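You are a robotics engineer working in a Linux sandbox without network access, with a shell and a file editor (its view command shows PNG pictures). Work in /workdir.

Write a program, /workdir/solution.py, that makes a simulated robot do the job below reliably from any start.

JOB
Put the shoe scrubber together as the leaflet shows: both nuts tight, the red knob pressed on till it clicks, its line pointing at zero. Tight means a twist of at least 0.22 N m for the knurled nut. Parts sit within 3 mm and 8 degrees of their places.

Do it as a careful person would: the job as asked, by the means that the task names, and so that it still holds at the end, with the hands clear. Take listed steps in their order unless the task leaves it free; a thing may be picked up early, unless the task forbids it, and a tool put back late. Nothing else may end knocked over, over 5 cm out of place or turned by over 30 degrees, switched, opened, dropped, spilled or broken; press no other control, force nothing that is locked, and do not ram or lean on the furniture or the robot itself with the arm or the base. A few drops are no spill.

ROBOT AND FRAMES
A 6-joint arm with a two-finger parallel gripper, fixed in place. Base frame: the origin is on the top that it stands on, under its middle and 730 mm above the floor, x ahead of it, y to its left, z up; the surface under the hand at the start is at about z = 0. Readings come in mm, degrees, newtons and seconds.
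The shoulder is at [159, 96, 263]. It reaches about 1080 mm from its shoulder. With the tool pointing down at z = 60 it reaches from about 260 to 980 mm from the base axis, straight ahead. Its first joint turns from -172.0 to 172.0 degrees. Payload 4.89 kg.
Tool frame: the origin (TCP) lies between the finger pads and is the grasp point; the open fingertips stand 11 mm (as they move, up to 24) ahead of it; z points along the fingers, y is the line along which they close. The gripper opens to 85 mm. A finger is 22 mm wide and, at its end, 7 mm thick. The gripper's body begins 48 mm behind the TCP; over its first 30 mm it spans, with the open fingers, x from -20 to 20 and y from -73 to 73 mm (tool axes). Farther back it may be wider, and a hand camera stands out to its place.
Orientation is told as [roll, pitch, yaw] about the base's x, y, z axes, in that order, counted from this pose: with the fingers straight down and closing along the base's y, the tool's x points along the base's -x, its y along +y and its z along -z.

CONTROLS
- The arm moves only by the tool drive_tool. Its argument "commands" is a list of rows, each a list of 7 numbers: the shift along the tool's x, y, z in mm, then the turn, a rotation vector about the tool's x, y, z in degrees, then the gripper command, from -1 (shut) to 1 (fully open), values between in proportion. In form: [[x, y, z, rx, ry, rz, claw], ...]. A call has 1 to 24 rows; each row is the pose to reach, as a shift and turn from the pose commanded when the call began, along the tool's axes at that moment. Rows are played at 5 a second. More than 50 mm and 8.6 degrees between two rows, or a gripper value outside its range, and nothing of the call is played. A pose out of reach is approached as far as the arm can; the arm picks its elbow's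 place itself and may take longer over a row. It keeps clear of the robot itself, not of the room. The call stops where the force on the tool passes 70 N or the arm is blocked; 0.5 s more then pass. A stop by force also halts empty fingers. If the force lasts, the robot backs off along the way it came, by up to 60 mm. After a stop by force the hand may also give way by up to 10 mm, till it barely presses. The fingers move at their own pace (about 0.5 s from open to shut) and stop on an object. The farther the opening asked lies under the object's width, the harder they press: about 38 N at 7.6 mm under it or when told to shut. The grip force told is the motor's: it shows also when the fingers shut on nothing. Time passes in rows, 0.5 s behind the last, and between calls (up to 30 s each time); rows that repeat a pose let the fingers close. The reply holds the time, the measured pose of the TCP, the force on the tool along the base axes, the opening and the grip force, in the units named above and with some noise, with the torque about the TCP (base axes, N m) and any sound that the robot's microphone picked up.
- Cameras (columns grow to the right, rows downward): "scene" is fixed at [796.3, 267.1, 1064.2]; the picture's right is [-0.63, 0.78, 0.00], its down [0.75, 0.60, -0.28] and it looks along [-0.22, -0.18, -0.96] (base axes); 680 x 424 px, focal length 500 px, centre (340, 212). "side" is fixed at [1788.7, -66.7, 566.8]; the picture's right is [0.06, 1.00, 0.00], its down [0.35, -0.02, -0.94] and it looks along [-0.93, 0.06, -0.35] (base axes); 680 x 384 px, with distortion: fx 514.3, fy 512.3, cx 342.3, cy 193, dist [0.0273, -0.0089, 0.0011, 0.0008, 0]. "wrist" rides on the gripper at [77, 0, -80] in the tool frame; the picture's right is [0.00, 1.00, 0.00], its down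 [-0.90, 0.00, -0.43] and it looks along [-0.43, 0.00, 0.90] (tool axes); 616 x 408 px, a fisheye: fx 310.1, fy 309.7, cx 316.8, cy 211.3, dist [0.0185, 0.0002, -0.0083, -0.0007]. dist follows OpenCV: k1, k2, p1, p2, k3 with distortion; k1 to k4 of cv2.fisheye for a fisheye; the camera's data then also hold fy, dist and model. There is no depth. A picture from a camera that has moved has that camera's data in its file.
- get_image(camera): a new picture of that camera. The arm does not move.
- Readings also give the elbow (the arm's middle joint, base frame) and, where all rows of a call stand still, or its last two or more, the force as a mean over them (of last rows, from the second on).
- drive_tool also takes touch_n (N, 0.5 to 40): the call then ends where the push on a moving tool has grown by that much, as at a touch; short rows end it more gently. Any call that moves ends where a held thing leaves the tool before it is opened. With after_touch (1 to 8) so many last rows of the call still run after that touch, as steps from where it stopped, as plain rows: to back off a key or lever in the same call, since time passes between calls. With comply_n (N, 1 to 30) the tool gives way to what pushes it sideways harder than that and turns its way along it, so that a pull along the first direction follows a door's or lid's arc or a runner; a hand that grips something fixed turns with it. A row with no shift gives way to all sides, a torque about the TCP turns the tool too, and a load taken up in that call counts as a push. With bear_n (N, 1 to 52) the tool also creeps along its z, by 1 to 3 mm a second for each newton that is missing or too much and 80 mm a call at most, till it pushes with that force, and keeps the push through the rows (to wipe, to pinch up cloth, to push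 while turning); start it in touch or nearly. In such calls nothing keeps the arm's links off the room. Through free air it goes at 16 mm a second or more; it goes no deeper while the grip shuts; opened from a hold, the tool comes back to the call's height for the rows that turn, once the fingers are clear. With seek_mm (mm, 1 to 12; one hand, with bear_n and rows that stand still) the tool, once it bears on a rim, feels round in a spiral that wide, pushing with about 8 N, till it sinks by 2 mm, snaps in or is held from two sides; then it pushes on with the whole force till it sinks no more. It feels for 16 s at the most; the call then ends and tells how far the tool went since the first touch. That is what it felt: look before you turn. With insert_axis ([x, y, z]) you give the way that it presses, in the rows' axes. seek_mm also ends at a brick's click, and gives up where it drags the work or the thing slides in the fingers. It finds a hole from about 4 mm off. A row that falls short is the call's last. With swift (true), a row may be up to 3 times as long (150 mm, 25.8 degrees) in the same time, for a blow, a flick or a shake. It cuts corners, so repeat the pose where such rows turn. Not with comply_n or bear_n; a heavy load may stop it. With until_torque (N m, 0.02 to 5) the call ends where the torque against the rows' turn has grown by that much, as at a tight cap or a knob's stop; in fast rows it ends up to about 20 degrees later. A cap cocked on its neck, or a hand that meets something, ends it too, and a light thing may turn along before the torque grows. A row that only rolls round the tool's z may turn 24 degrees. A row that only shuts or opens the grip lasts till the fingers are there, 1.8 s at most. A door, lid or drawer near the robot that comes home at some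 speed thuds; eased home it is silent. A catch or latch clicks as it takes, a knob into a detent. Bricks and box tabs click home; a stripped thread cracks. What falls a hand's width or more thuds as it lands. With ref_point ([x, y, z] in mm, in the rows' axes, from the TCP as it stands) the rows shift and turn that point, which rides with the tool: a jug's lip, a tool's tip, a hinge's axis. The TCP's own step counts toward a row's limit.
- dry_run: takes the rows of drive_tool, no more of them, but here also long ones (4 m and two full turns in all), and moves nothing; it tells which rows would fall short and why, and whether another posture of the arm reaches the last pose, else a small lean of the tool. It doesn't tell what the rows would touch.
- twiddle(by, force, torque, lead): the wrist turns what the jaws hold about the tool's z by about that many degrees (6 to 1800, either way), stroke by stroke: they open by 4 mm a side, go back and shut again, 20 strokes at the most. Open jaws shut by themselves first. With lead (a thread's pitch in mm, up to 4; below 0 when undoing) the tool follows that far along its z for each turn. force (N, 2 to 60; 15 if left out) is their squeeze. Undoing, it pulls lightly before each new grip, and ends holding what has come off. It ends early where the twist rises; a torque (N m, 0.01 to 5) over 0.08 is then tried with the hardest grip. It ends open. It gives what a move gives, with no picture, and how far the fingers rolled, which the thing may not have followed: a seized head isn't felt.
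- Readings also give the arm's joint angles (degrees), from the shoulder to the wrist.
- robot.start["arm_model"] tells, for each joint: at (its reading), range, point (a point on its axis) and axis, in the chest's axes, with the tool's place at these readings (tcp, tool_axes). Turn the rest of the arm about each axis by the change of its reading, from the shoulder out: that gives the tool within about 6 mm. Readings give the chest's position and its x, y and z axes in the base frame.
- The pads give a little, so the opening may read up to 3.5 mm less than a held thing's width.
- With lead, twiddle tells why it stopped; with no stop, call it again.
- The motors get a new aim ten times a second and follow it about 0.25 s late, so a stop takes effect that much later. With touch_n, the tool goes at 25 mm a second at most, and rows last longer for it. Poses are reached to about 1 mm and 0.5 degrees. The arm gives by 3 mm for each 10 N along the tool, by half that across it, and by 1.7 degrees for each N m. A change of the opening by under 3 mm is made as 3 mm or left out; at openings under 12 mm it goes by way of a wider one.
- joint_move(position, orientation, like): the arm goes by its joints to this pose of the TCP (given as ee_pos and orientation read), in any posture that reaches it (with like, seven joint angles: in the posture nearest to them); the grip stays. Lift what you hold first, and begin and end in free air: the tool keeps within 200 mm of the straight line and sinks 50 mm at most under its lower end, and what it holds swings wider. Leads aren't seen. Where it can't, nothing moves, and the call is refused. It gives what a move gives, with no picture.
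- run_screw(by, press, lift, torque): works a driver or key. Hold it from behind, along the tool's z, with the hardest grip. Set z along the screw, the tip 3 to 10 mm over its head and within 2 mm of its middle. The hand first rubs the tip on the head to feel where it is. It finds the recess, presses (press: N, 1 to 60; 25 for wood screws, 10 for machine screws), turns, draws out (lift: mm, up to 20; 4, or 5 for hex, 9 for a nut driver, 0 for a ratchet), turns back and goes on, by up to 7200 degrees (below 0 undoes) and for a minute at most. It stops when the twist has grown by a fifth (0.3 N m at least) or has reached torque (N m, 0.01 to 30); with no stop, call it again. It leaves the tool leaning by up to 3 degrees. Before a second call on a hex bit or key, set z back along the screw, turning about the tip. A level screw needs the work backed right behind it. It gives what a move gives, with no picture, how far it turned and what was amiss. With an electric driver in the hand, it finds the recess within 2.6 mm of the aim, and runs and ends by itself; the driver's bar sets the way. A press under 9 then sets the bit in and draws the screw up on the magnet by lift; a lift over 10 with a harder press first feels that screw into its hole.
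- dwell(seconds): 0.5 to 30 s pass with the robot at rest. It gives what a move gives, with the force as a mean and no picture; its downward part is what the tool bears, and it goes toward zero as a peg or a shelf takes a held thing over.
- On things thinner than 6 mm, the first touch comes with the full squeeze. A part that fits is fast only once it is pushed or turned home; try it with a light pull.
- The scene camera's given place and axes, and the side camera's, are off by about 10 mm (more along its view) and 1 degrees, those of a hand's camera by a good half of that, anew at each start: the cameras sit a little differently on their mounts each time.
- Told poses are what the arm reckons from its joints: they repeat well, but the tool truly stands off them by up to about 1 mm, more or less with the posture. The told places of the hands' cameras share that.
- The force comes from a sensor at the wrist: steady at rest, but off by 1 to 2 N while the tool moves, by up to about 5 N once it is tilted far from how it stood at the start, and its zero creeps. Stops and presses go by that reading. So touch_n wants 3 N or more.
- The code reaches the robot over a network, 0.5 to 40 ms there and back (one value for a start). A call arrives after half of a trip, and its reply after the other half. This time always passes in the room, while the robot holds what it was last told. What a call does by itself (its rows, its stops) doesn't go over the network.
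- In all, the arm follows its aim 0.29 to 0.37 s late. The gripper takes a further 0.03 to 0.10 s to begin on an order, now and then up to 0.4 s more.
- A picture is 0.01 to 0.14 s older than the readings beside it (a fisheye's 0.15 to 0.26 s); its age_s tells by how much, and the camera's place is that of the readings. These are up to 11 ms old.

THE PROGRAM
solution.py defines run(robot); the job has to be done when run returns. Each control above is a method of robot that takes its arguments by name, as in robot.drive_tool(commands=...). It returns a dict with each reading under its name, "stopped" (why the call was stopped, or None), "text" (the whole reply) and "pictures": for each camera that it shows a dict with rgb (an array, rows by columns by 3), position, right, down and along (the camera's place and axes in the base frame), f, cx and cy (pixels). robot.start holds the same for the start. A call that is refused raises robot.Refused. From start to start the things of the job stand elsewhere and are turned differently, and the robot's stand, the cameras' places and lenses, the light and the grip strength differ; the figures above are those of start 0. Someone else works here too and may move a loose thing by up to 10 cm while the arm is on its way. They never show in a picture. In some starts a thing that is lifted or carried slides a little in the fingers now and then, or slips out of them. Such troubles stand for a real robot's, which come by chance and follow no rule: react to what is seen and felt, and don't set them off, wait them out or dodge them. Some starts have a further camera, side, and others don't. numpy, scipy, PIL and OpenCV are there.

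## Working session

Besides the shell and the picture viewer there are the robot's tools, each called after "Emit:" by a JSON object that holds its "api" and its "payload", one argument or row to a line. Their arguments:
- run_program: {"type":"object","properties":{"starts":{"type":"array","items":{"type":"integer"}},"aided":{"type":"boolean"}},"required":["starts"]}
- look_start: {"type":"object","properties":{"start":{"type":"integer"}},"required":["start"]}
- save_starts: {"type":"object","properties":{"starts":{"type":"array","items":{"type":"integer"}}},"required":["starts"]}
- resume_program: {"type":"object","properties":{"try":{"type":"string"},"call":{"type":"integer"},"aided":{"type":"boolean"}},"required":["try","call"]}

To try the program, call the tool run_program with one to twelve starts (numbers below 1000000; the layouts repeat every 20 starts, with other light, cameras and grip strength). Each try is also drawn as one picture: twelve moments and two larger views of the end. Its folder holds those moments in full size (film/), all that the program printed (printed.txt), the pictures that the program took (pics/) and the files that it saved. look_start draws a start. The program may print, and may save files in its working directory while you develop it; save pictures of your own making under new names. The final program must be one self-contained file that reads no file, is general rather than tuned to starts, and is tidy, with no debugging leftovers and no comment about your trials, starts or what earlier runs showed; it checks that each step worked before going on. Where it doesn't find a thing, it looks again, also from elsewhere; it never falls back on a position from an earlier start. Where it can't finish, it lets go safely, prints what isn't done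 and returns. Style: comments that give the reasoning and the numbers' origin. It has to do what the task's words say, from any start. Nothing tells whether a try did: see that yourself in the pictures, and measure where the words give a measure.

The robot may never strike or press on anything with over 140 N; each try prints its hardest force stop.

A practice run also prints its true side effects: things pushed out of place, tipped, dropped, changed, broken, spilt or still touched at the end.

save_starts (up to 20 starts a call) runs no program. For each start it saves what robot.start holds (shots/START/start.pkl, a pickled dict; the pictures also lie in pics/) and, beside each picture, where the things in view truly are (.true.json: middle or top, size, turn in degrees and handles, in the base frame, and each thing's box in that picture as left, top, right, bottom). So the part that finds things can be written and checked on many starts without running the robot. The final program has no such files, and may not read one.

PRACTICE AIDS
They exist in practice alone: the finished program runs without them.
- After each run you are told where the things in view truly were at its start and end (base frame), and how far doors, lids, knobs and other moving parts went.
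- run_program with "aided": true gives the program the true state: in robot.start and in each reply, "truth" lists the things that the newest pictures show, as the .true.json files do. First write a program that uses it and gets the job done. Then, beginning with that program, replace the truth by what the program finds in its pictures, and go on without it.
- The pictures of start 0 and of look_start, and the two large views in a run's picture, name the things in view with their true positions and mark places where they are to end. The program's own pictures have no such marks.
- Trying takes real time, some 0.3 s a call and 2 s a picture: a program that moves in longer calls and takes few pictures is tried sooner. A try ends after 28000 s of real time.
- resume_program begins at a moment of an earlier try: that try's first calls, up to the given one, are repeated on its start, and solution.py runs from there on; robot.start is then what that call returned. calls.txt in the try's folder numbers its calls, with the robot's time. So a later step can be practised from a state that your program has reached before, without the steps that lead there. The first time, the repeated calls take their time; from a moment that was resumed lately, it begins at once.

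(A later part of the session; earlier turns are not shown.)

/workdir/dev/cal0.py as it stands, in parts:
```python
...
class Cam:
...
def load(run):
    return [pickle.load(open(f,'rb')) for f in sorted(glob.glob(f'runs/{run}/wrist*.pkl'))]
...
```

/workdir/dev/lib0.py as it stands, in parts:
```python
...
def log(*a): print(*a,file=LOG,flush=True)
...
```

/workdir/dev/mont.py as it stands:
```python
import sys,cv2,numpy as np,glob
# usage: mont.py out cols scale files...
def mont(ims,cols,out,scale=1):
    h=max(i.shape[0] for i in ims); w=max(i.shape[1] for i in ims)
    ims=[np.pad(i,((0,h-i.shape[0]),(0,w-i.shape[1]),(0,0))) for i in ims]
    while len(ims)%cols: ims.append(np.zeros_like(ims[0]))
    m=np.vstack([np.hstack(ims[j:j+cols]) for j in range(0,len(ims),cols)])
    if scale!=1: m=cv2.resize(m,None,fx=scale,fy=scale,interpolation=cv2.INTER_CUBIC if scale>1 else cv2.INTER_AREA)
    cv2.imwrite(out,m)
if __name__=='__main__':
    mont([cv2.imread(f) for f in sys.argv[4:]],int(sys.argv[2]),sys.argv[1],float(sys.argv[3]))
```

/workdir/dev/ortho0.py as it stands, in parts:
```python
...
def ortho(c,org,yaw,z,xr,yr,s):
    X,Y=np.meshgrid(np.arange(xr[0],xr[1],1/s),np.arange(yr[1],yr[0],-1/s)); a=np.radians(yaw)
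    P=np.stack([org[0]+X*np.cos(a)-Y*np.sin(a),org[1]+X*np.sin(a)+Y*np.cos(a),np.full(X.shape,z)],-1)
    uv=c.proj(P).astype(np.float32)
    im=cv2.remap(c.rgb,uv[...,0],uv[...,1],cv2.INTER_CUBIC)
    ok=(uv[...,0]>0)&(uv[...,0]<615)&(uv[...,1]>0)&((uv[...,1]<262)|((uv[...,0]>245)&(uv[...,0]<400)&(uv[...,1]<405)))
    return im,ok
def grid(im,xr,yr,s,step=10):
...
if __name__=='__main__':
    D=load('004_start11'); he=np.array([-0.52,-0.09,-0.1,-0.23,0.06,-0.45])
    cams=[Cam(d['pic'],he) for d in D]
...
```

View /workdir/tmp/a.png

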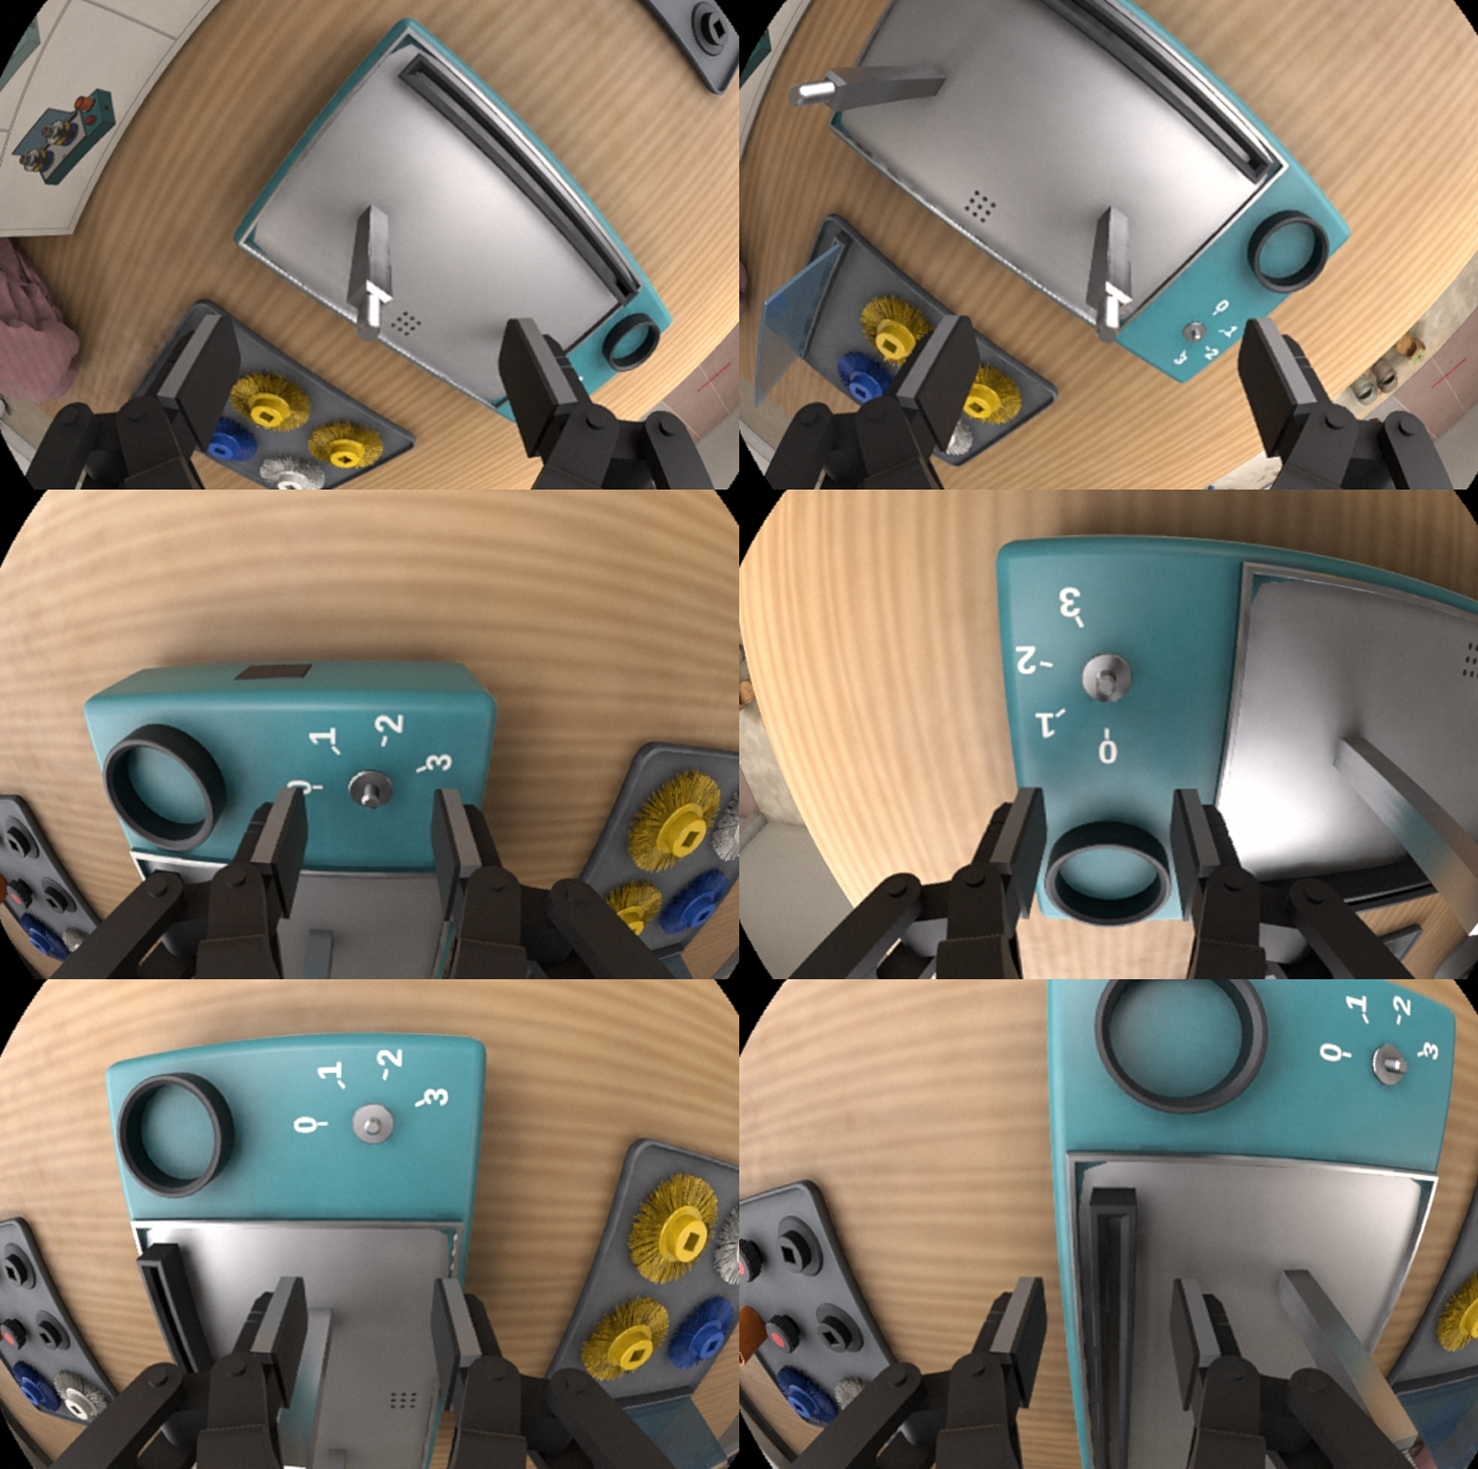

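```bash
cd /workdir; cat > tmp/m.py <<'E'
import sys; sys.path.insert(0,'dev')
from mont import *
from ortho0 import *
D=load('005_start4'); he=np.array([3.14,2,3.77,-0.47,0.26,-0.38]); cams=[Cam(d['pic'],he) for d in D]
T={'col':((383,225),148,18),'y':((835,-97),120,30),'nut':((329,273),138,26),'knob':((457,433),-171,20),'cup':((276,320),138,50)}
out=[]
for r in range(3):
  for n,(k,(o,y,z)) in enumerate(T.items()):
    xr=yr=(-30,30); s=5
    out.append(grid(ortho(cams[29+3*n+r],o,y,z,xr,yr,s)[0],xr,yr,s,5))
for i in range(18,23):
    xr=(109,139); yr=(-55,-25); s=10
    out.append(grid(ortho(cams[i],(620,54),42,66,xr,yr,s)[0],xr,yr,s,5))
mont(out,5,'tmp/a.png')
E
python3 tmp/m.py
```

```text
(no output)
```

View /workdir/tmp/a.png

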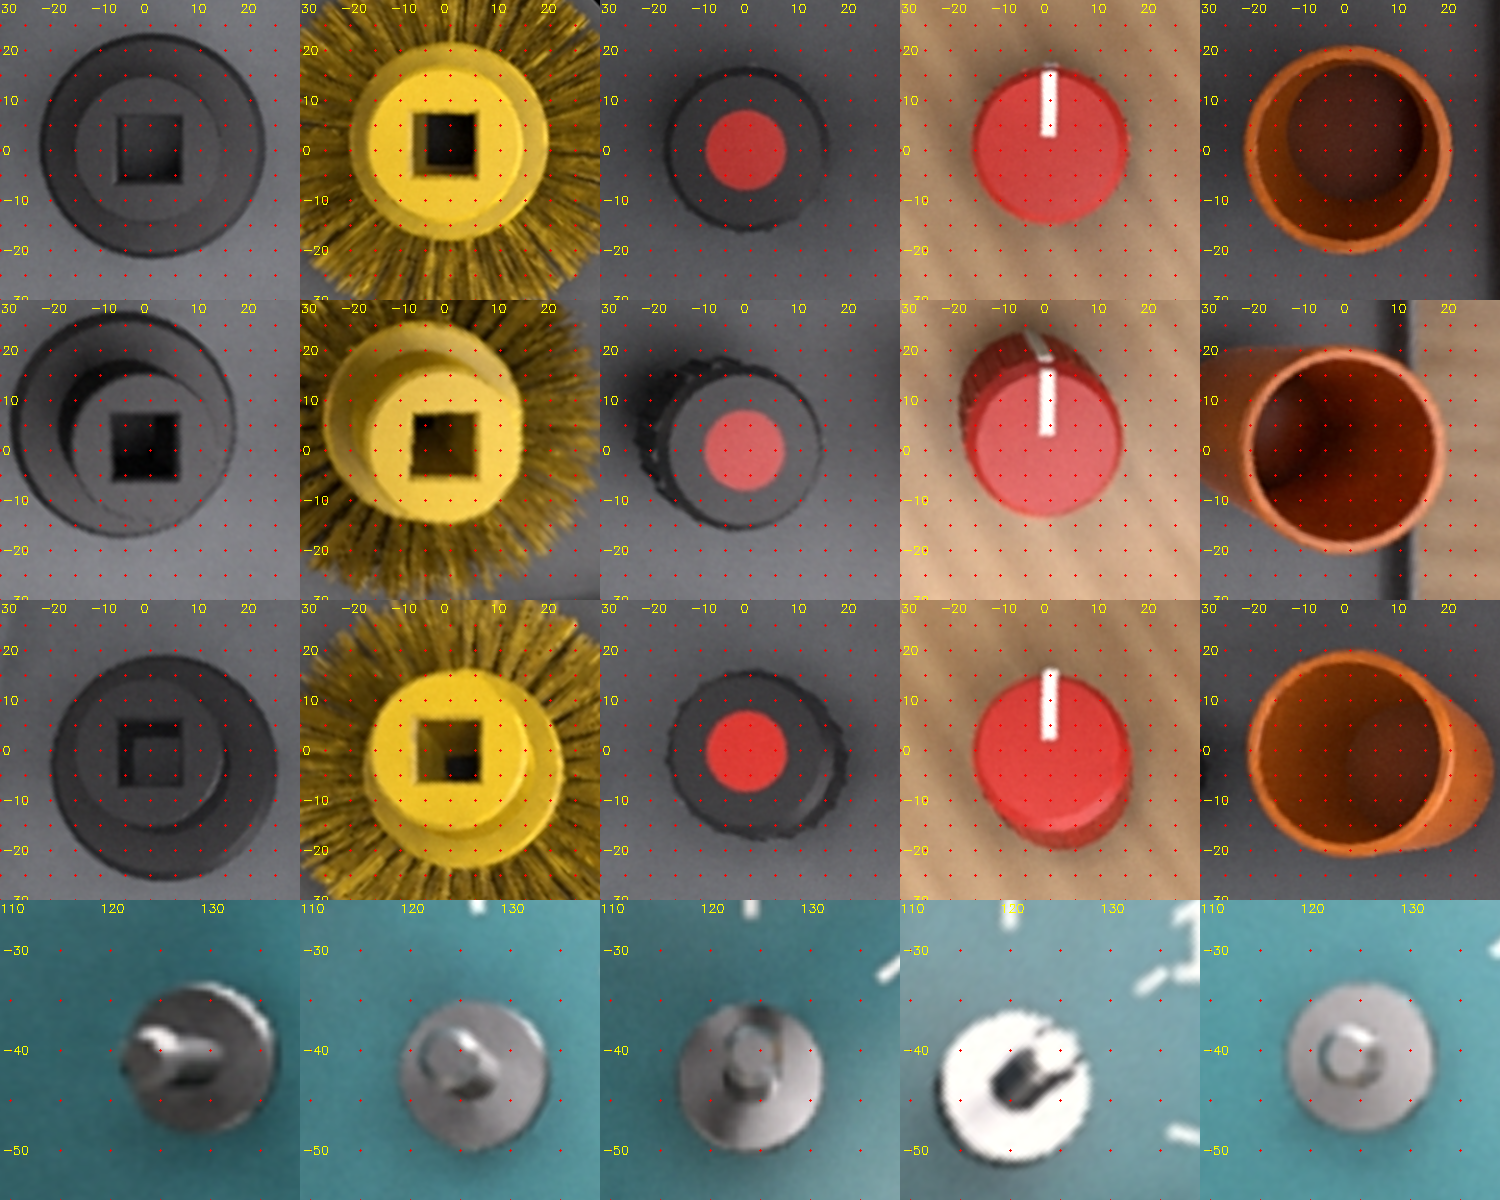

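```bash
cd /workdir
mkdir -p src; cat > src/a_head.py <<'E'
"""Put the shoe scrubber together as its leaflet shows.

Order of the leaflet: seal collars, blue, yellow and white brush discs, knurled
nuts, splash guard, then speed knob and soap cup.

The hand camera is first calibrated against the arm's own motion. Every part is
then found by its colours, measured by fitting its edges, measured again in the
fingers, brought home by feel, and looked at in its place before the next step.

Lengths are in mm, angles in degrees, forces in N. A pose is a 4 x 4 matrix.
"""
import cv2
import numpy as np
from scipy.optimize import least_squares
from scipy.spatial.transform import Rotation

UP = np.array([0.0, 0.0, 1.0])


# ------------------------------------------------------------------ geometry

def wrap(angle, period=360.0):
    return (angle + period / 2) % period - period / 2


def rot(axis, angle):
    return Rotation.from_euler(axis, angle, degrees=True).as_matrix()


def pose(position, matrix=None):
    result = np.eye(4)
    result[:3, 3] = position
    if matrix is not None:
        result[:3, :3] = matrix
    return result


def upright(x, y, z, yaw=0.0):
    return pose([x, y, z], rot('z', yaw))


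def apply(frame, points):
    return np.asarray(points, float) @ frame[:3, :3].T + frame[:3, 3]


def inverse(frame):
    return pose(-frame[:3, :3].T @ frame[:3, 3], frame[:3, :3].T)


def yaw_of(frame):
    return np.degrees(np.arctan2(frame[1, 0] - frame[0, 1], frame[0, 0] + frame[1, 1]))


def tilt_of(frame):
    return np.degrees(np.arccos(np.clip(frame[2, 2], -1, 1)))


def heading(angle):
    return np.array([np.cos(np.radians(angle)), np.sin(np.radians(angle)), 0.0])


def apart(a, b):
    """Level distance between two points."""
    return float(np.hypot(a[0] - b[0], a[1] - b[1]))


def nudged(frame, step):
    """The frame shifted by step[:3] and turned by step[3:], along its own axes."""
    return frame @ pose(step[:3], Rotation.from_rotvec(step[3:], degrees=True).as_matrix())


def difference(start, end):
    """The step for which nudged(start, step) is end."""
    change = inverse(start) @ end
    return np.r_[change[:3, 3], Rotation.from_matrix(change[:3, :3]).as_rotvec(degrees=True)]

E
cat > src/b_view.py <<'E'

# ------------------------------------------------------------------ pictures

class View:
    """A picture with its camera. The hand camera's also knows the tool's pose."""

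    def __init__(self, picture, tool=None, opening=85.0, mount=np.zeros(6)):
        self.rgb = np.asarray(picture['rgb'], np.uint8)
        self.smooth = cv2.GaussianBlur(self.rgb.astype(np.float32), (0, 0), 0.7)
        self.focal = np.array([picture['f'], picture.get('fy', picture['f'])], float)
        self.centre = np.array([picture['cx'], picture['cy']], float)
        self.fisheye = picture.get('model') == 'fisheye'
        self.dist = np.asarray(picture.get('dist', np.zeros(4)), float)
        u, _, v = np.linalg.svd(np.stack([picture[k] for k in ('right', 'down', 'along')], 1))
        self.told = pose(picture['position'], u @ v)
        self.tool, self.opening = tool, opening
        self.remount(mount)

    def remount(self, mount):
        self.frame = nudged(self.told, mount)
        self.eye = self.frame[:3, 3]

    def bend(self, angle):
        """Factor by which the fisheye stretches a ray's angle off the axis."""
        a2, k = angle * angle, self.dist
        return 1 + a2 * (k[0] + a2 * (k[1] + a2 * (k[2] + a2 * k[3])))

    def project(self, points):
        q = (np.asarray(points, float) - self.eye) @ self.frame[:3, :3]
        if self.fisheye:
            radius = np.hypot(q[..., 0], q[..., 1]) + 1e-9
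            angle = np.minimum(np.arctan2(radius, q[..., 2]), 1.4)
            scale = angle * self.bend(angle) / radius
        else:
            scale = 1 / np.maximum(q[..., 2], 1e-3)
        return q[..., :2] * scale[..., None] * self.focal + self.centre

    def own_rays(self, pixels):
        m = (np.asarray(pixels, float) - self.centre) / self.focal
        radius = np.hypot(m[..., 0], m[..., 1]) + 1e-9
        angle = radius if self.fisheye else np.arctan(radius)
        if self.fisheye:
            for _ in range(6):
                angle = radius / self.bend(angle)
        return np.concatenate([m * (np.sin(angle) / radius)[..., None], np.cos(angle)[..., None]], -1)

    def at_height(self, point, z):
        """Where the line of sight through a point meets the height z."""
        ray = np.asarray(point, float) - self.eye
        return self.eye + ray * ((z - self.eye[2]) / ray[..., 2])[..., None]

    def sees(self, points):
        """Which points lie in the picture and are not behind the fingers."""
        points = np.asarray(points, float)
        uv = self.project(points)
        rows, columns = self.rgb.shape[:2]
        seen = (uv[..., 0] > 3) & (uv[..., 0] < columns - 4) & (uv[..., 1] > 3) & (uv[..., 1] < rows - 4)
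        if self.fisheye:
            # The lens's image circle ends 1.06 rad off its axis.
            seen &= np.linalg.norm((uv - self.centre) / self.focal, axis=-1) < 1.03
        if self.tool is not None:
            to_tool = inverse(self.tool)
            eye, ends = apply(to_tool, self.eye), apply(to_tool, points)
            for low, high in finger_boxes(self.opening):
                seen &= ~crosses_box(eye, ends, low, high)
        return seen

    def sample(self, uv):
        uv = np.asarray(uv, np.float32)
        return cv2.remap(self.smooth, uv[..., 0], uv[..., 1], cv2.INTER_CUBIC, borderMode=cv2.BORDER_REPLICATE)

    def flatten(self, frame, half_x, half_y, cell):
        """The x-y plane of a frame as a map (rows along y), its seen cells and their points."""
        x, y = np.meshgrid(np.arange(-half_x, half_x + cell / 2, cell), np.arange(-half_y, half_y + cell / 2, cell))
        points = apply(frame, np.stack([x, y, 0 * x], -1))
        return self.sample(self.project(points)), self.sees(points), points


def tip_reach(opening):
    """How far the fingertips stand ahead of the TCP: they swing on 57 mm links, from 11 to 24 mm."""
    return np.sqrt(56.8 ** 2 - (opening / 2 - 5.4) ** 2) - 32.3


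def finger_boxes(opening):
    """Boxes, in the tool's axes, around the pads, the knuckles and the palm."""
    tip, inner = tip_reach(opening), opening / 2
    boxes = [([-22, -75, -90], [22, 75, -46])]
    for side in (-1, 1):
        for x, y0, y1, z0, z1 in ((12, inner - 0.5, inner + 13, tip - 40, tip + 1.5),
                                  (21, inner - 9, inner + 36, -50, tip - 37)):
            boxes.append(([-x, min(side * y0, side * y1), z0], [x, max(side * y0, side * y1), z1]))
    return boxes


def crosses_box(eye, ends, low, high):
    """Whether the lines from eye to ends pass through an axis-parallel box."""
    way = ends - eye
    way = np.where(np.abs(way) < 1e-9, 1e-9, way)
    a, b = (np.asarray(low) - eye) / way, (np.asarray(high) - eye) / way
    enter, leave = np.minimum(a, b).max(-1), np.maximum(a, b).min(-1)
    return (enter < leave) & (enter < 1) & (leave > 0)


def calibrate(views):
    """The hand camera's true seat (a step in its own axes) and the share of matches that agree.

    The arm's motion between pictures is known, so the two rays to any spot seen
    twice must meet; the seat is the one that makes them meet best.
    """
    sift = cv2.SIFT_create(1500, contrastThreshold=0.015, enable_precise_upscale=True)
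    spots = []
    for view in views:
        view.remount(np.zeros(6))
        keys, looks = sift.detectAndCompute(cv2.cvtColor(view.smooth, cv2.COLOR_RGB2GRAY).astype(np.uint8), None)
        rays = view.own_rays(np.array([k.pt for k in keys]))
        clear = view.sees(apply(view.frame, rays * 300))
        spots.append((rays[clear], looks[clear]))
    first, second, rays_a, rays_b = [], [], [], []
    for i, one in enumerate(views):
        for j, other in enumerate(views[:i]):
            pairs = [(m.queryIdx, m.trainIdx) for m, n in cv2.BFMatcher().knnMatch(spots[i][1], spots[j][1], k=2)
                     if m.distance < 0.75 * n.distance]
            if not pairs:
                continue
            a, b = spots[i][0][np.array(pairs)[:, 0]], spots[j][0][np.array(pairs)[:, 1]]
            p, q = closest_points(one.eye, a @ one.frame[:3, :3].T, other.eye, b @ other.frame[:3, :3].T)
            # True matches lie on the table's things, and miss by no more than the seat's error explains.
            sound = (np.linalg.norm(p - q, axis=1) < 30) & (p[:, 2] > -60) & (p[:, 2] < min(one.eye[2], other.eye[2]) - 60)
            first += [i] * sound.sum()
            second += [j] * sound.sum()
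            rays_a.append(a[sound])
            rays_b.append(b[sound])
    if len(first) < 60:
        return np.zeros(6), 0
    rays_a, rays_b = np.vstack(rays_a), np.vstack(rays_b)

    def misses(seat):
        frames = np.array([nudged(view.told, seat) for view in views])
        a = np.einsum('nij,nj->ni', frames[first, :3, :3], rays_a)
        b = np.einsum('nij,nj->ni', frames[second, :3, :3], rays_b)
        between = frames[second, :3, 3] - frames[first, :3, 3]
        across_a, across_b = np.cross(between, a), np.cross(between, b)
        return views[0].focal[0] * (across_a * b).sum(1) / np.sqrt((across_a ** 2 + across_b ** 2).sum(1))

    # The seat is off by about 5 mm and 0.6 degrees; that weak pull settles what the views leave open.
    pull = 0.3 / np.array([5, 5, 5, 0.6, 0.6, 0.6])
    seat = np.zeros(6)
    for pixels in (4, 1, 0.5):
        seat = least_squares(lambda s: np.r_[misses(s), s * pull], seat, loss='cauchy', f_scale=pixels).x
    return seat, int((np.abs(misses(seat)) < 0.8).sum())


def closest_points(start_a, rays_a, start_b, rays_b):
    between = start_b - start_a
    cos = (rays_a * rays_b).sum(-1)
    along_a, along_b = rays_a @ between, rays_b @ between
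    sin2 = 1 - cos * cos + 1e-9
    return (start_a + rays_a * ((along_a - cos * along_b) / sin2)[..., None],
            start_b + rays_b * ((cos * along_a - along_b) / sin2)[..., None])

E
cat > src/c_fit.py <<'E'

# ------------------------------------------------------------------ fitting edges
# An edge model is a table with one row a sample: point (3), direction along the
# edge (3), direction out of the surface (3) and what is expected across it.

DARK, BRIGHT, ANY, LINE, DOT, RED = range(6)  # inside is dark, bright, either; a bright line; a dark dot; inside is red


def edge_rows(points, along, out, kind):
    points = np.atleast_2d(np.asarray(points, float))
    return np.hstack([points, np.broadcast_to(along, points.shape), np.broadcast_to(out, points.shape),
                      np.full((len(points), 1), kind)])


def circle(radius, z, kind, count=36, at=(0, 0), hole=False):
    angle = (np.arange(count) + 0.5) * 2 * np.pi / count
    out = np.stack([np.cos(angle), np.sin(angle), 0 * angle], 1)
    return edge_rows(out * radius + [at[0], at[1], z], np.cross(UP, out), -out if hole else out, kind)


def line(start, end, out, kind, count):
    start, end = np.array(start, float), np.array(end, float)
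    share = (np.arange(count)[:, None] + 0.5) / count
    return edge_rows(start + (end - start) * share, (end - start) / np.linalg.norm(end - start), out, kind)


def rectangle(x0, x1, y0, y1, z, kind, counts, inset=0.0, hole=False):
    s = -1 if hole else 1
    return np.vstack([line([x0 + inset, y0, z], [x1 - inset, y0, z], [0, -s, 0], kind, counts[0]),
                      line([x0 + inset, y1, z], [x1 - inset, y1, z], [0, s, 0], kind, counts[0]),
                      line([x0, y0 + inset, z], [x0, y1 - inset, z], [-s, 0, 0], kind, counts[1]),
                      line([x1, y0 + inset, z], [x1, y1 - inset, z], [s, 0, 0], kind, counts[1])])


def facing(edges, eye):
    """Whether the wall under each sample is turned toward the eye."""
    return ((eye - edges[:, :3]) * edges[:, 6:9]).sum(1) > 0


def outline(edges, foot, eye):
    """Outline of a wall whose top edge is given: its foot where the wall is seen, else its top."""
    edges = edges.copy()
    edges[facing(edges, eye), 2] = foot
    return edges


def hidden_by_drum(points, eye, at, radius, z0, z1):
    """Whether an upright cylinder stands between the eye and the points."""
    way = points - eye
    drop = np.minimum(way[:, 2], -1e-6)
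    enter, leave = np.clip((z1 - eye[2]) / drop, 0, 1), np.clip((z0 - eye[2]) / drop, 0, 1)
    level = way[:, :2]
    share = np.clip(level @ (np.asarray(at) - eye[:2]) / ((level ** 2).sum(1) + 1e-9), enter, leave)
    return (leave > enter) & (np.linalg.norm(eye[:2] + level * share[:, None] - at, axis=1) < radius)


def edge_profiles(view, frame, edges, reach):
    """Strength of each sample's edge at half-pixel steps across it."""
    points = apply(frame, edges[:, :3])
    uv = view.project(points)
    along = view.project(points + 0.5 * edges[:, 3:6] @ frame[:3, :3].T) - uv
    along /= np.linalg.norm(along, axis=1, keepdims=True) + 1e-9
    across = np.stack([-along[:, 1], along[:, 0]], 1)
    out = view.project(points + 0.5 * edges[:, 6:9] @ frame[:3, :3].T) - uv
    across *= np.where((across * out).sum(1) < 0, -1, 1)[:, None]
    steps = np.arange(-2 * int(reach) - 5, 2 * int(reach) + 6) / 2
    row = uv[:, None] + across[:, None] * steps[:, None]
    colour = sum(view.sample(row + side * along[:, None]) for side in (-1, 0, 1)) / 3
    # The logarithm makes an edge on a black part count like one on a white part.
    level = np.log(np.maximum(colour, 0) + 25)
    gain = 1 / (colour.mean((1, 2), keepdims=True) + 25)
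    slope = (colour[:, 5:-3] - colour[:, 3:-5]) * gain
    grey = slope.mean(2)
    ridge = (level[:, 4:-4] - (level[:, :-8] + level[:, 8:]) / 2).mean(2)
    red = slope[..., 1:].mean(2) - slope[..., 0]
    kind = edges[:, 9, None]
    strength = np.select([kind == DARK, kind == BRIGHT, kind == LINE, kind == DOT, kind == RED],
                         [grey, -grey, ridge, -ridge, red], np.sqrt((slope ** 2).mean(2)))
    return uv, across, steps[4:-4], strength


def find_edges(view, frame, edges, reach):
    """For each sample: the pixel of the edge near it, the direction across, and its strength."""
    uv, across, steps, strength = edge_profiles(view, frame, edges, reach)
    middle = strength[:, 1:-1]
    peaks = (middle >= strength[:, :-2]) & (middle > strength[:, 2:])
    merit = np.where(peaks, middle, 0) * np.exp(-0.7 * (steps[1:-1] / reach) ** 2)
    best = merit.argmax(1)
    n = np.arange(len(uv))
    before, top, after = strength[n, best], strength[n, best + 1], strength[n, best + 2]
    shift = np.clip(0.5 * (before - after) / np.minimum(before - 2 * top + after, -1e-9), -0.5, 0.5)
    offset = steps[best + 1] + shift / 2
    return uv + across * offset[:, None], across, np.where(merit[n, best] > 0, top, 0)


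class Fit:
    """A fitted pose, the share of the model's edges found on it and how many were in sight."""

    def __init__(self, frame, share, count):
        self.frame, self.share, self.count = frame, share, count
        self.at, self.yaw = frame[:3, 3], yaw_of(frame)


def fit_edges(views, model, frame, leeway, reaches=(4, 3, 2, 2), anchor=None):
    """Move a model's frame till its edges lie on those of the pictures.

    model(eye) gives the edges seen from a point of its frame. leeway tells how
    far each of the six ways may plausibly differ from the anchor.
    """
    anchor = frame if anchor is None else anchor
    stiffness = 1 / np.maximum(np.asarray(leeway, float), 1e-3)
    share, count = 0.0, 0
    for reach in reaches:
        found = []
        for view in views:
            edges = model(apply(inverse(frame), view.eye))
            edges = edges[view.sees(apply(frame, edges[:, :3]))]
            if len(edges):
                found.append((view, edges[:, :3], *find_edges(view, frame, edges, reach)))
        if not found:
            return Fit(frame, 0.0, 0)
        strength = np.concatenate([f[4] for f in found])

        def misses(trial):
            return np.concatenate([((view.project(apply(trial, points)) - uv) * across).sum(1)
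                                   for view, points, uv, across, _ in found])

        for _ in range(3):
            miss = misses(frame)
            slopes = np.stack([misses(nudged(frame, 0.01 * way)) - miss for way in np.eye(6)], 1) / 0.01
            # Neighbouring samples err alike, so each counts as good to a pixel only.
            weight = np.clip(strength / 0.06, 0, 1) ** 2 / (1 + (miss / (0.3 * reach)) ** 2) ** 2
            normal = slopes.T @ (slopes * weight[:, None]) + np.diag(stiffness ** 2)
            pull = slopes.T @ (miss * weight) + stiffness ** 2 * difference(anchor, frame)
            frame = nudged(frame, -np.linalg.solve(normal, pull))
        # Grain makes peaks of about 0.015; a true edge stands out from that.
        share, count = float(np.mean((np.abs(misses(frame)) < 0.9) & (strength > 0.025))), len(strength)
    return Fit(frame, share, count)

E
cat > dev/build.sh <<'E'
#!/bin/bash
cd /workdir; cat src/*.py > dev/sol.py
E
chmod +x dev/build.sh; dev/build.sh
cat > dev/util.py <<'E'
import sys; sys.path.insert(0,'/workdir/dev')
from sol import *
import pickle,glob,json,time
from mont import mont
np.set_printoptions(suppress=True,linewidth=200,precision=2,legacy='1.25')
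def load(run,pat='wrist*.pkl'): return [pickle.load(open(f,'rb')) for f in sorted(glob.glob(f'/workdir/runs/{run}/{pat}'))]
def mkview(d,he=np.zeros(6)): return View(d['pic'],pose(d['p'],d['R']) if d['pic'].get('model')=='fisheye' else None,d.get('w') or d.get('r',{}).get('width',85),he)
def draw(view,frame,model,s=2,crop=None,found=True,im=None):
    im=cv2.resize(view.rgb[...,::-1],None,fx=s,fy=s,interpolation=cv2.INTER_CUBIC) if im is None else im
    e=model(apply(inverse(frame),view.eye)); P=apply(frame,e[:,:3]); ok=view.sees(P); uv=view.project(P)
    for p,o in zip(uv,ok): cv2.circle(im,tuple(int(round(v*16)) for v in (p+.5)*s-.5),16,(0,255,0) if o else (0,0,255),-1,cv2.LINE_AA,4)
    if crop:
        c=((view.project(frame[:3,3])+.5)*s).astype(int); im=np.pad(im,((crop,crop),(crop,crop),(0,0))); c=np.clip(c,0,[im.shape[1]-2*crop,im.shape[0]-2*crop])
        im=im[c[1]:c[1]+2*crop,c[0]:c[0]+2*crop].copy()
    return im
E
cat > dev/measure_base.py <<'E'
from util import *
G=dict(zt=56,zd=57.5,rx=124,ry=42,ro=26,ri=22,rz=68,rit=23.5,cx0=-141,cx1=71,cy0=54.5,cy1=69.5,cz=72,dx=-36,dy=-58,kx=124,ky=-40,wr=8,wz=57.5,t0=20,zy=26.5,za=2.3,zb=4.2,
       s0x=-100,s0y=-14,s1x=30,s1y=-14,sh=6,sz=147,tr=4)
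def groups(g,eye):
    o={}
    o['ro']=outline(circle(g['ro'],g['rz'],DARK,40,(g['rx'],g['ry'])),g['zt'],eye)
    e=circle(g['ri'],g['rz'],DARK,40,(g['rx'],g['ry']),True); f=facing(e,eye); e[f,2]=g['zt']; o['ri']=e[f]
    e=circle(g['ri'],g['rit']+44,DARK,40,(g['rx'],g['ry']),True); o['rit']=e[~f]
    o['ch']=outline(rectangle(g['cx0'],g['cx1'],g['cy0'],g['cy1'],g['cz'],DARK,(30,4),2),g['zd'],eye)
    d=[[g['dx']+i*6,g['dy']+j*6,g['zd']] for i in(-1,0,1) for j in(-1,0,1)]
    o['dr']=np.vstack([edge_rows(d,[1,0,0],[0,1,0],DOT),edge_rows(d,[0,1,0],[1,0,0],DOT)])
    o['wa']=outline(circle(g['wr'],g['wz'],ANY,16,(g['kx'],g['ky'])),g['zt'],eye)
    k=np.array([g['kx'],g['ky'],g['zt']])
    o['ti']=np.vstack([line(k+heading(a)*18.5,k+heading(a)*21.5,heading(a+90),LINE,3) for a in(90,g['t0']+15,-10,-60)][:1])
    o['ze']=np.vstack([line(k+[s*g['za'],g['zy']-2,0],k+[s*g['za'],g['zy']+2,0],[1,0,0],LINE,3) for s in(-1,1)]+[edge_rows(k+[0,g['zy']+s*g['zb'],0],[1,0,0],[0,1,0],LINE) for s in(-1,1)])
    for n in '01':
        x,y=g[f's{n}x'],g[f's{n}y']; L=[]
        for i in(-1,1):
            for j in(-1,1):
                cx,cy=x+i*g['sh'],y+j*g['sh']
                a=(eye[0]-cx)*i>0; b=(eye[1]-cy)*j>0
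                if a or b: L.append(line([cx,cy,62],[cx,cy,140],[i,-j,0],ANY,14))
        o['s'+n]=np.vstack(L) if L else np.zeros((0,10))
    return o
if __name__=='__main__':
  for run,he,b,sel in(('005_start4',[3.14,2,3.77,-0.47,0.26,-0.38],(620,54,0,42),range(29)),('004_start11',[-0.52,-0.09,-0.1,-0.23,0.06,-0.45],(477,455,0,-86),range(24)),('004_start0',[3.61,-1.94,-0.61,0.05,-0.2,0.64],(563,67,0,59),range(24))):
    D=load(run); V=[mkview(D[i],np.array(he)) for i in sel]; g=dict(G); keys=[k for k in g if k not in('dx','dy','zd','t0','sz','tr')]
    model=lambda eye: np.vstack(list(groups(g,eye).values()))
    F0=fit_edges(V,model,upright(*b),[5,5,3,.01,.01,2],(5,4,3,2)); print(run,F0.at,F0.yaw,F0.share)
    F=[F0.frame]*len(V)
    for it in range(4):
        F=[fit_edges([v],model,f,[.5,.5,.5,.1,.1,.1],(3,2),F0.frame).frame for v,f in zip(V,F)]
        A=[];B=[];W=[]
        for v,f in zip(V,F):
            eye=apply(inverse(f),v.eye); e=model(eye); ok=v.sees(apply(f,e[:,:3]))
            uv,ac,st=find_edges(v,f,e,2); m=lambda f,e:((v.project(apply(f,e[:,:3]))-uv)*ac).sum(1); r=m(f,e); w=ok*np.clip(st/.06,0,1)**2/(1+(r/.6)**2)**2
            Jg=[]
            for k in keys:
                e2=np.vstack(list(groups({**g,k:g[k]+1e-4},eye).values())); Jg.append((m(f,e2)-r)/1e-4 if len(e2)==len(e) else 0*r)
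            Jg=np.clip(np.array(Jg).T,-20,20); Jp=np.stack([m(nudged(f,.01*x),e)-r for x in np.eye(6)],1)/.01; S=1/np.array([.5,.5,.5,.1,.1,.1])**2
            Hpp=Jp.T@(Jp*w[:,None])+np.diag(S); Hgp=Jg.T@(Jp*w[:,None]); bp=Jp.T@(w*r)+S*difference(F0.frame,f)
            A.append(Jg.T@(Jg*w[:,None])-Hgp@np.linalg.solve(Hpp,Hgp.T)); B.append(Jg.T@(w*r)-Hgp@np.linalg.solve(Hpp,bp))
        d=-np.linalg.solve(sum(A)+np.eye(len(keys))*.3,sum(B))
        for k,x in zip(keys,d): g[k]+=x
        F0=fit_edges(V,model,F0.frame,[5,5,3,.01,.01,2],(2,2))
    print(F0.at,F0.yaw,F0.share,' '.join(f'{k}={g[k]:.2f}' for k in keys))
    dd=np.array([difference(F0.frame,f) for f in F]); print('per-view sd',dd.std(0))
    if run=='005_start4': mont([draw(V[i],F[i],model,2.4)[100:900,100:1400] for i in(14,26)],1,'tmp/a.png')
E
python3 dev/measure_base.py
```

```text
005_start4 [620.66  53.4    0.43] 41.970739192690736 0.7161603451375157
[621.08  53.87   0.16] 42.0441241496866 0.8175432276657061 zt=57.06 rx=123.33 ry=41.89 ro=25.54 ri=21.35 rz=69.79 rit=23.84 cx0=-141.28 cx1=70.04 cy0=54.38 cy1=69.38 cz=73.08 kx=123.27 ky=-39.98 wr=7.75 wz=58.66 zy=26.57 za=2.09 zb=3.56 s0x=-100.72 s0y=-13.94 s1x=29.23 s1y=-13.99 sh=5.97
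per-view sd [0.14 0.13 0.17 0.02 0.03 0.03]
004_start11 [476.88 455.35   0.44] -86.1185785496669 0.7307819201583636
[476.82 454.59  -0.22] -86.13044145282494 0.8550700741962077 zt=57.65 rx=123.21 ry=42.24 ro=25.48 ri=21.10 rz=69.91 rit=24.72 cx0=-140.87 cx1=69.44 cy0=54.79 cy1=69.46 cz=74.42 kx=122.81 ky=-40.22 wr=8.08 wz=58.39 zy=27.02 za=2.29 zb=3.31 s0x=-100.83 s0y=-13.97 s1x=29.17 s1y=-13.84 sh=5.83
per-view sd [0.16 0.23 0.15 0.02 0.01 0.03]
004_start0 [562.87  66.85   1.22] 59.26485920172775 0.7191503161991244
[563.06  67.58   0.69] 59.327782112835706 0.870925895897519 zt=57.86 rx=123.15 ry=41.60 ro=25.38 ri=21.24 rz=69.04 rit=24.90 cx0=-140.97 cx1=69.41 cy0=54.41 cy1=68.92 cz=73.82 kx=122.96 ky=-40.05 wr=7.68 wz=59.26 zy=26.46 za=2.22 zb=3.33 s0x=-100.59 s0y=-14.03 s1x=29.21 s1y=-14.18 sh=5.92
per-view sd [0.15 0.13 0.12 0.01 0.01 0.03]
```

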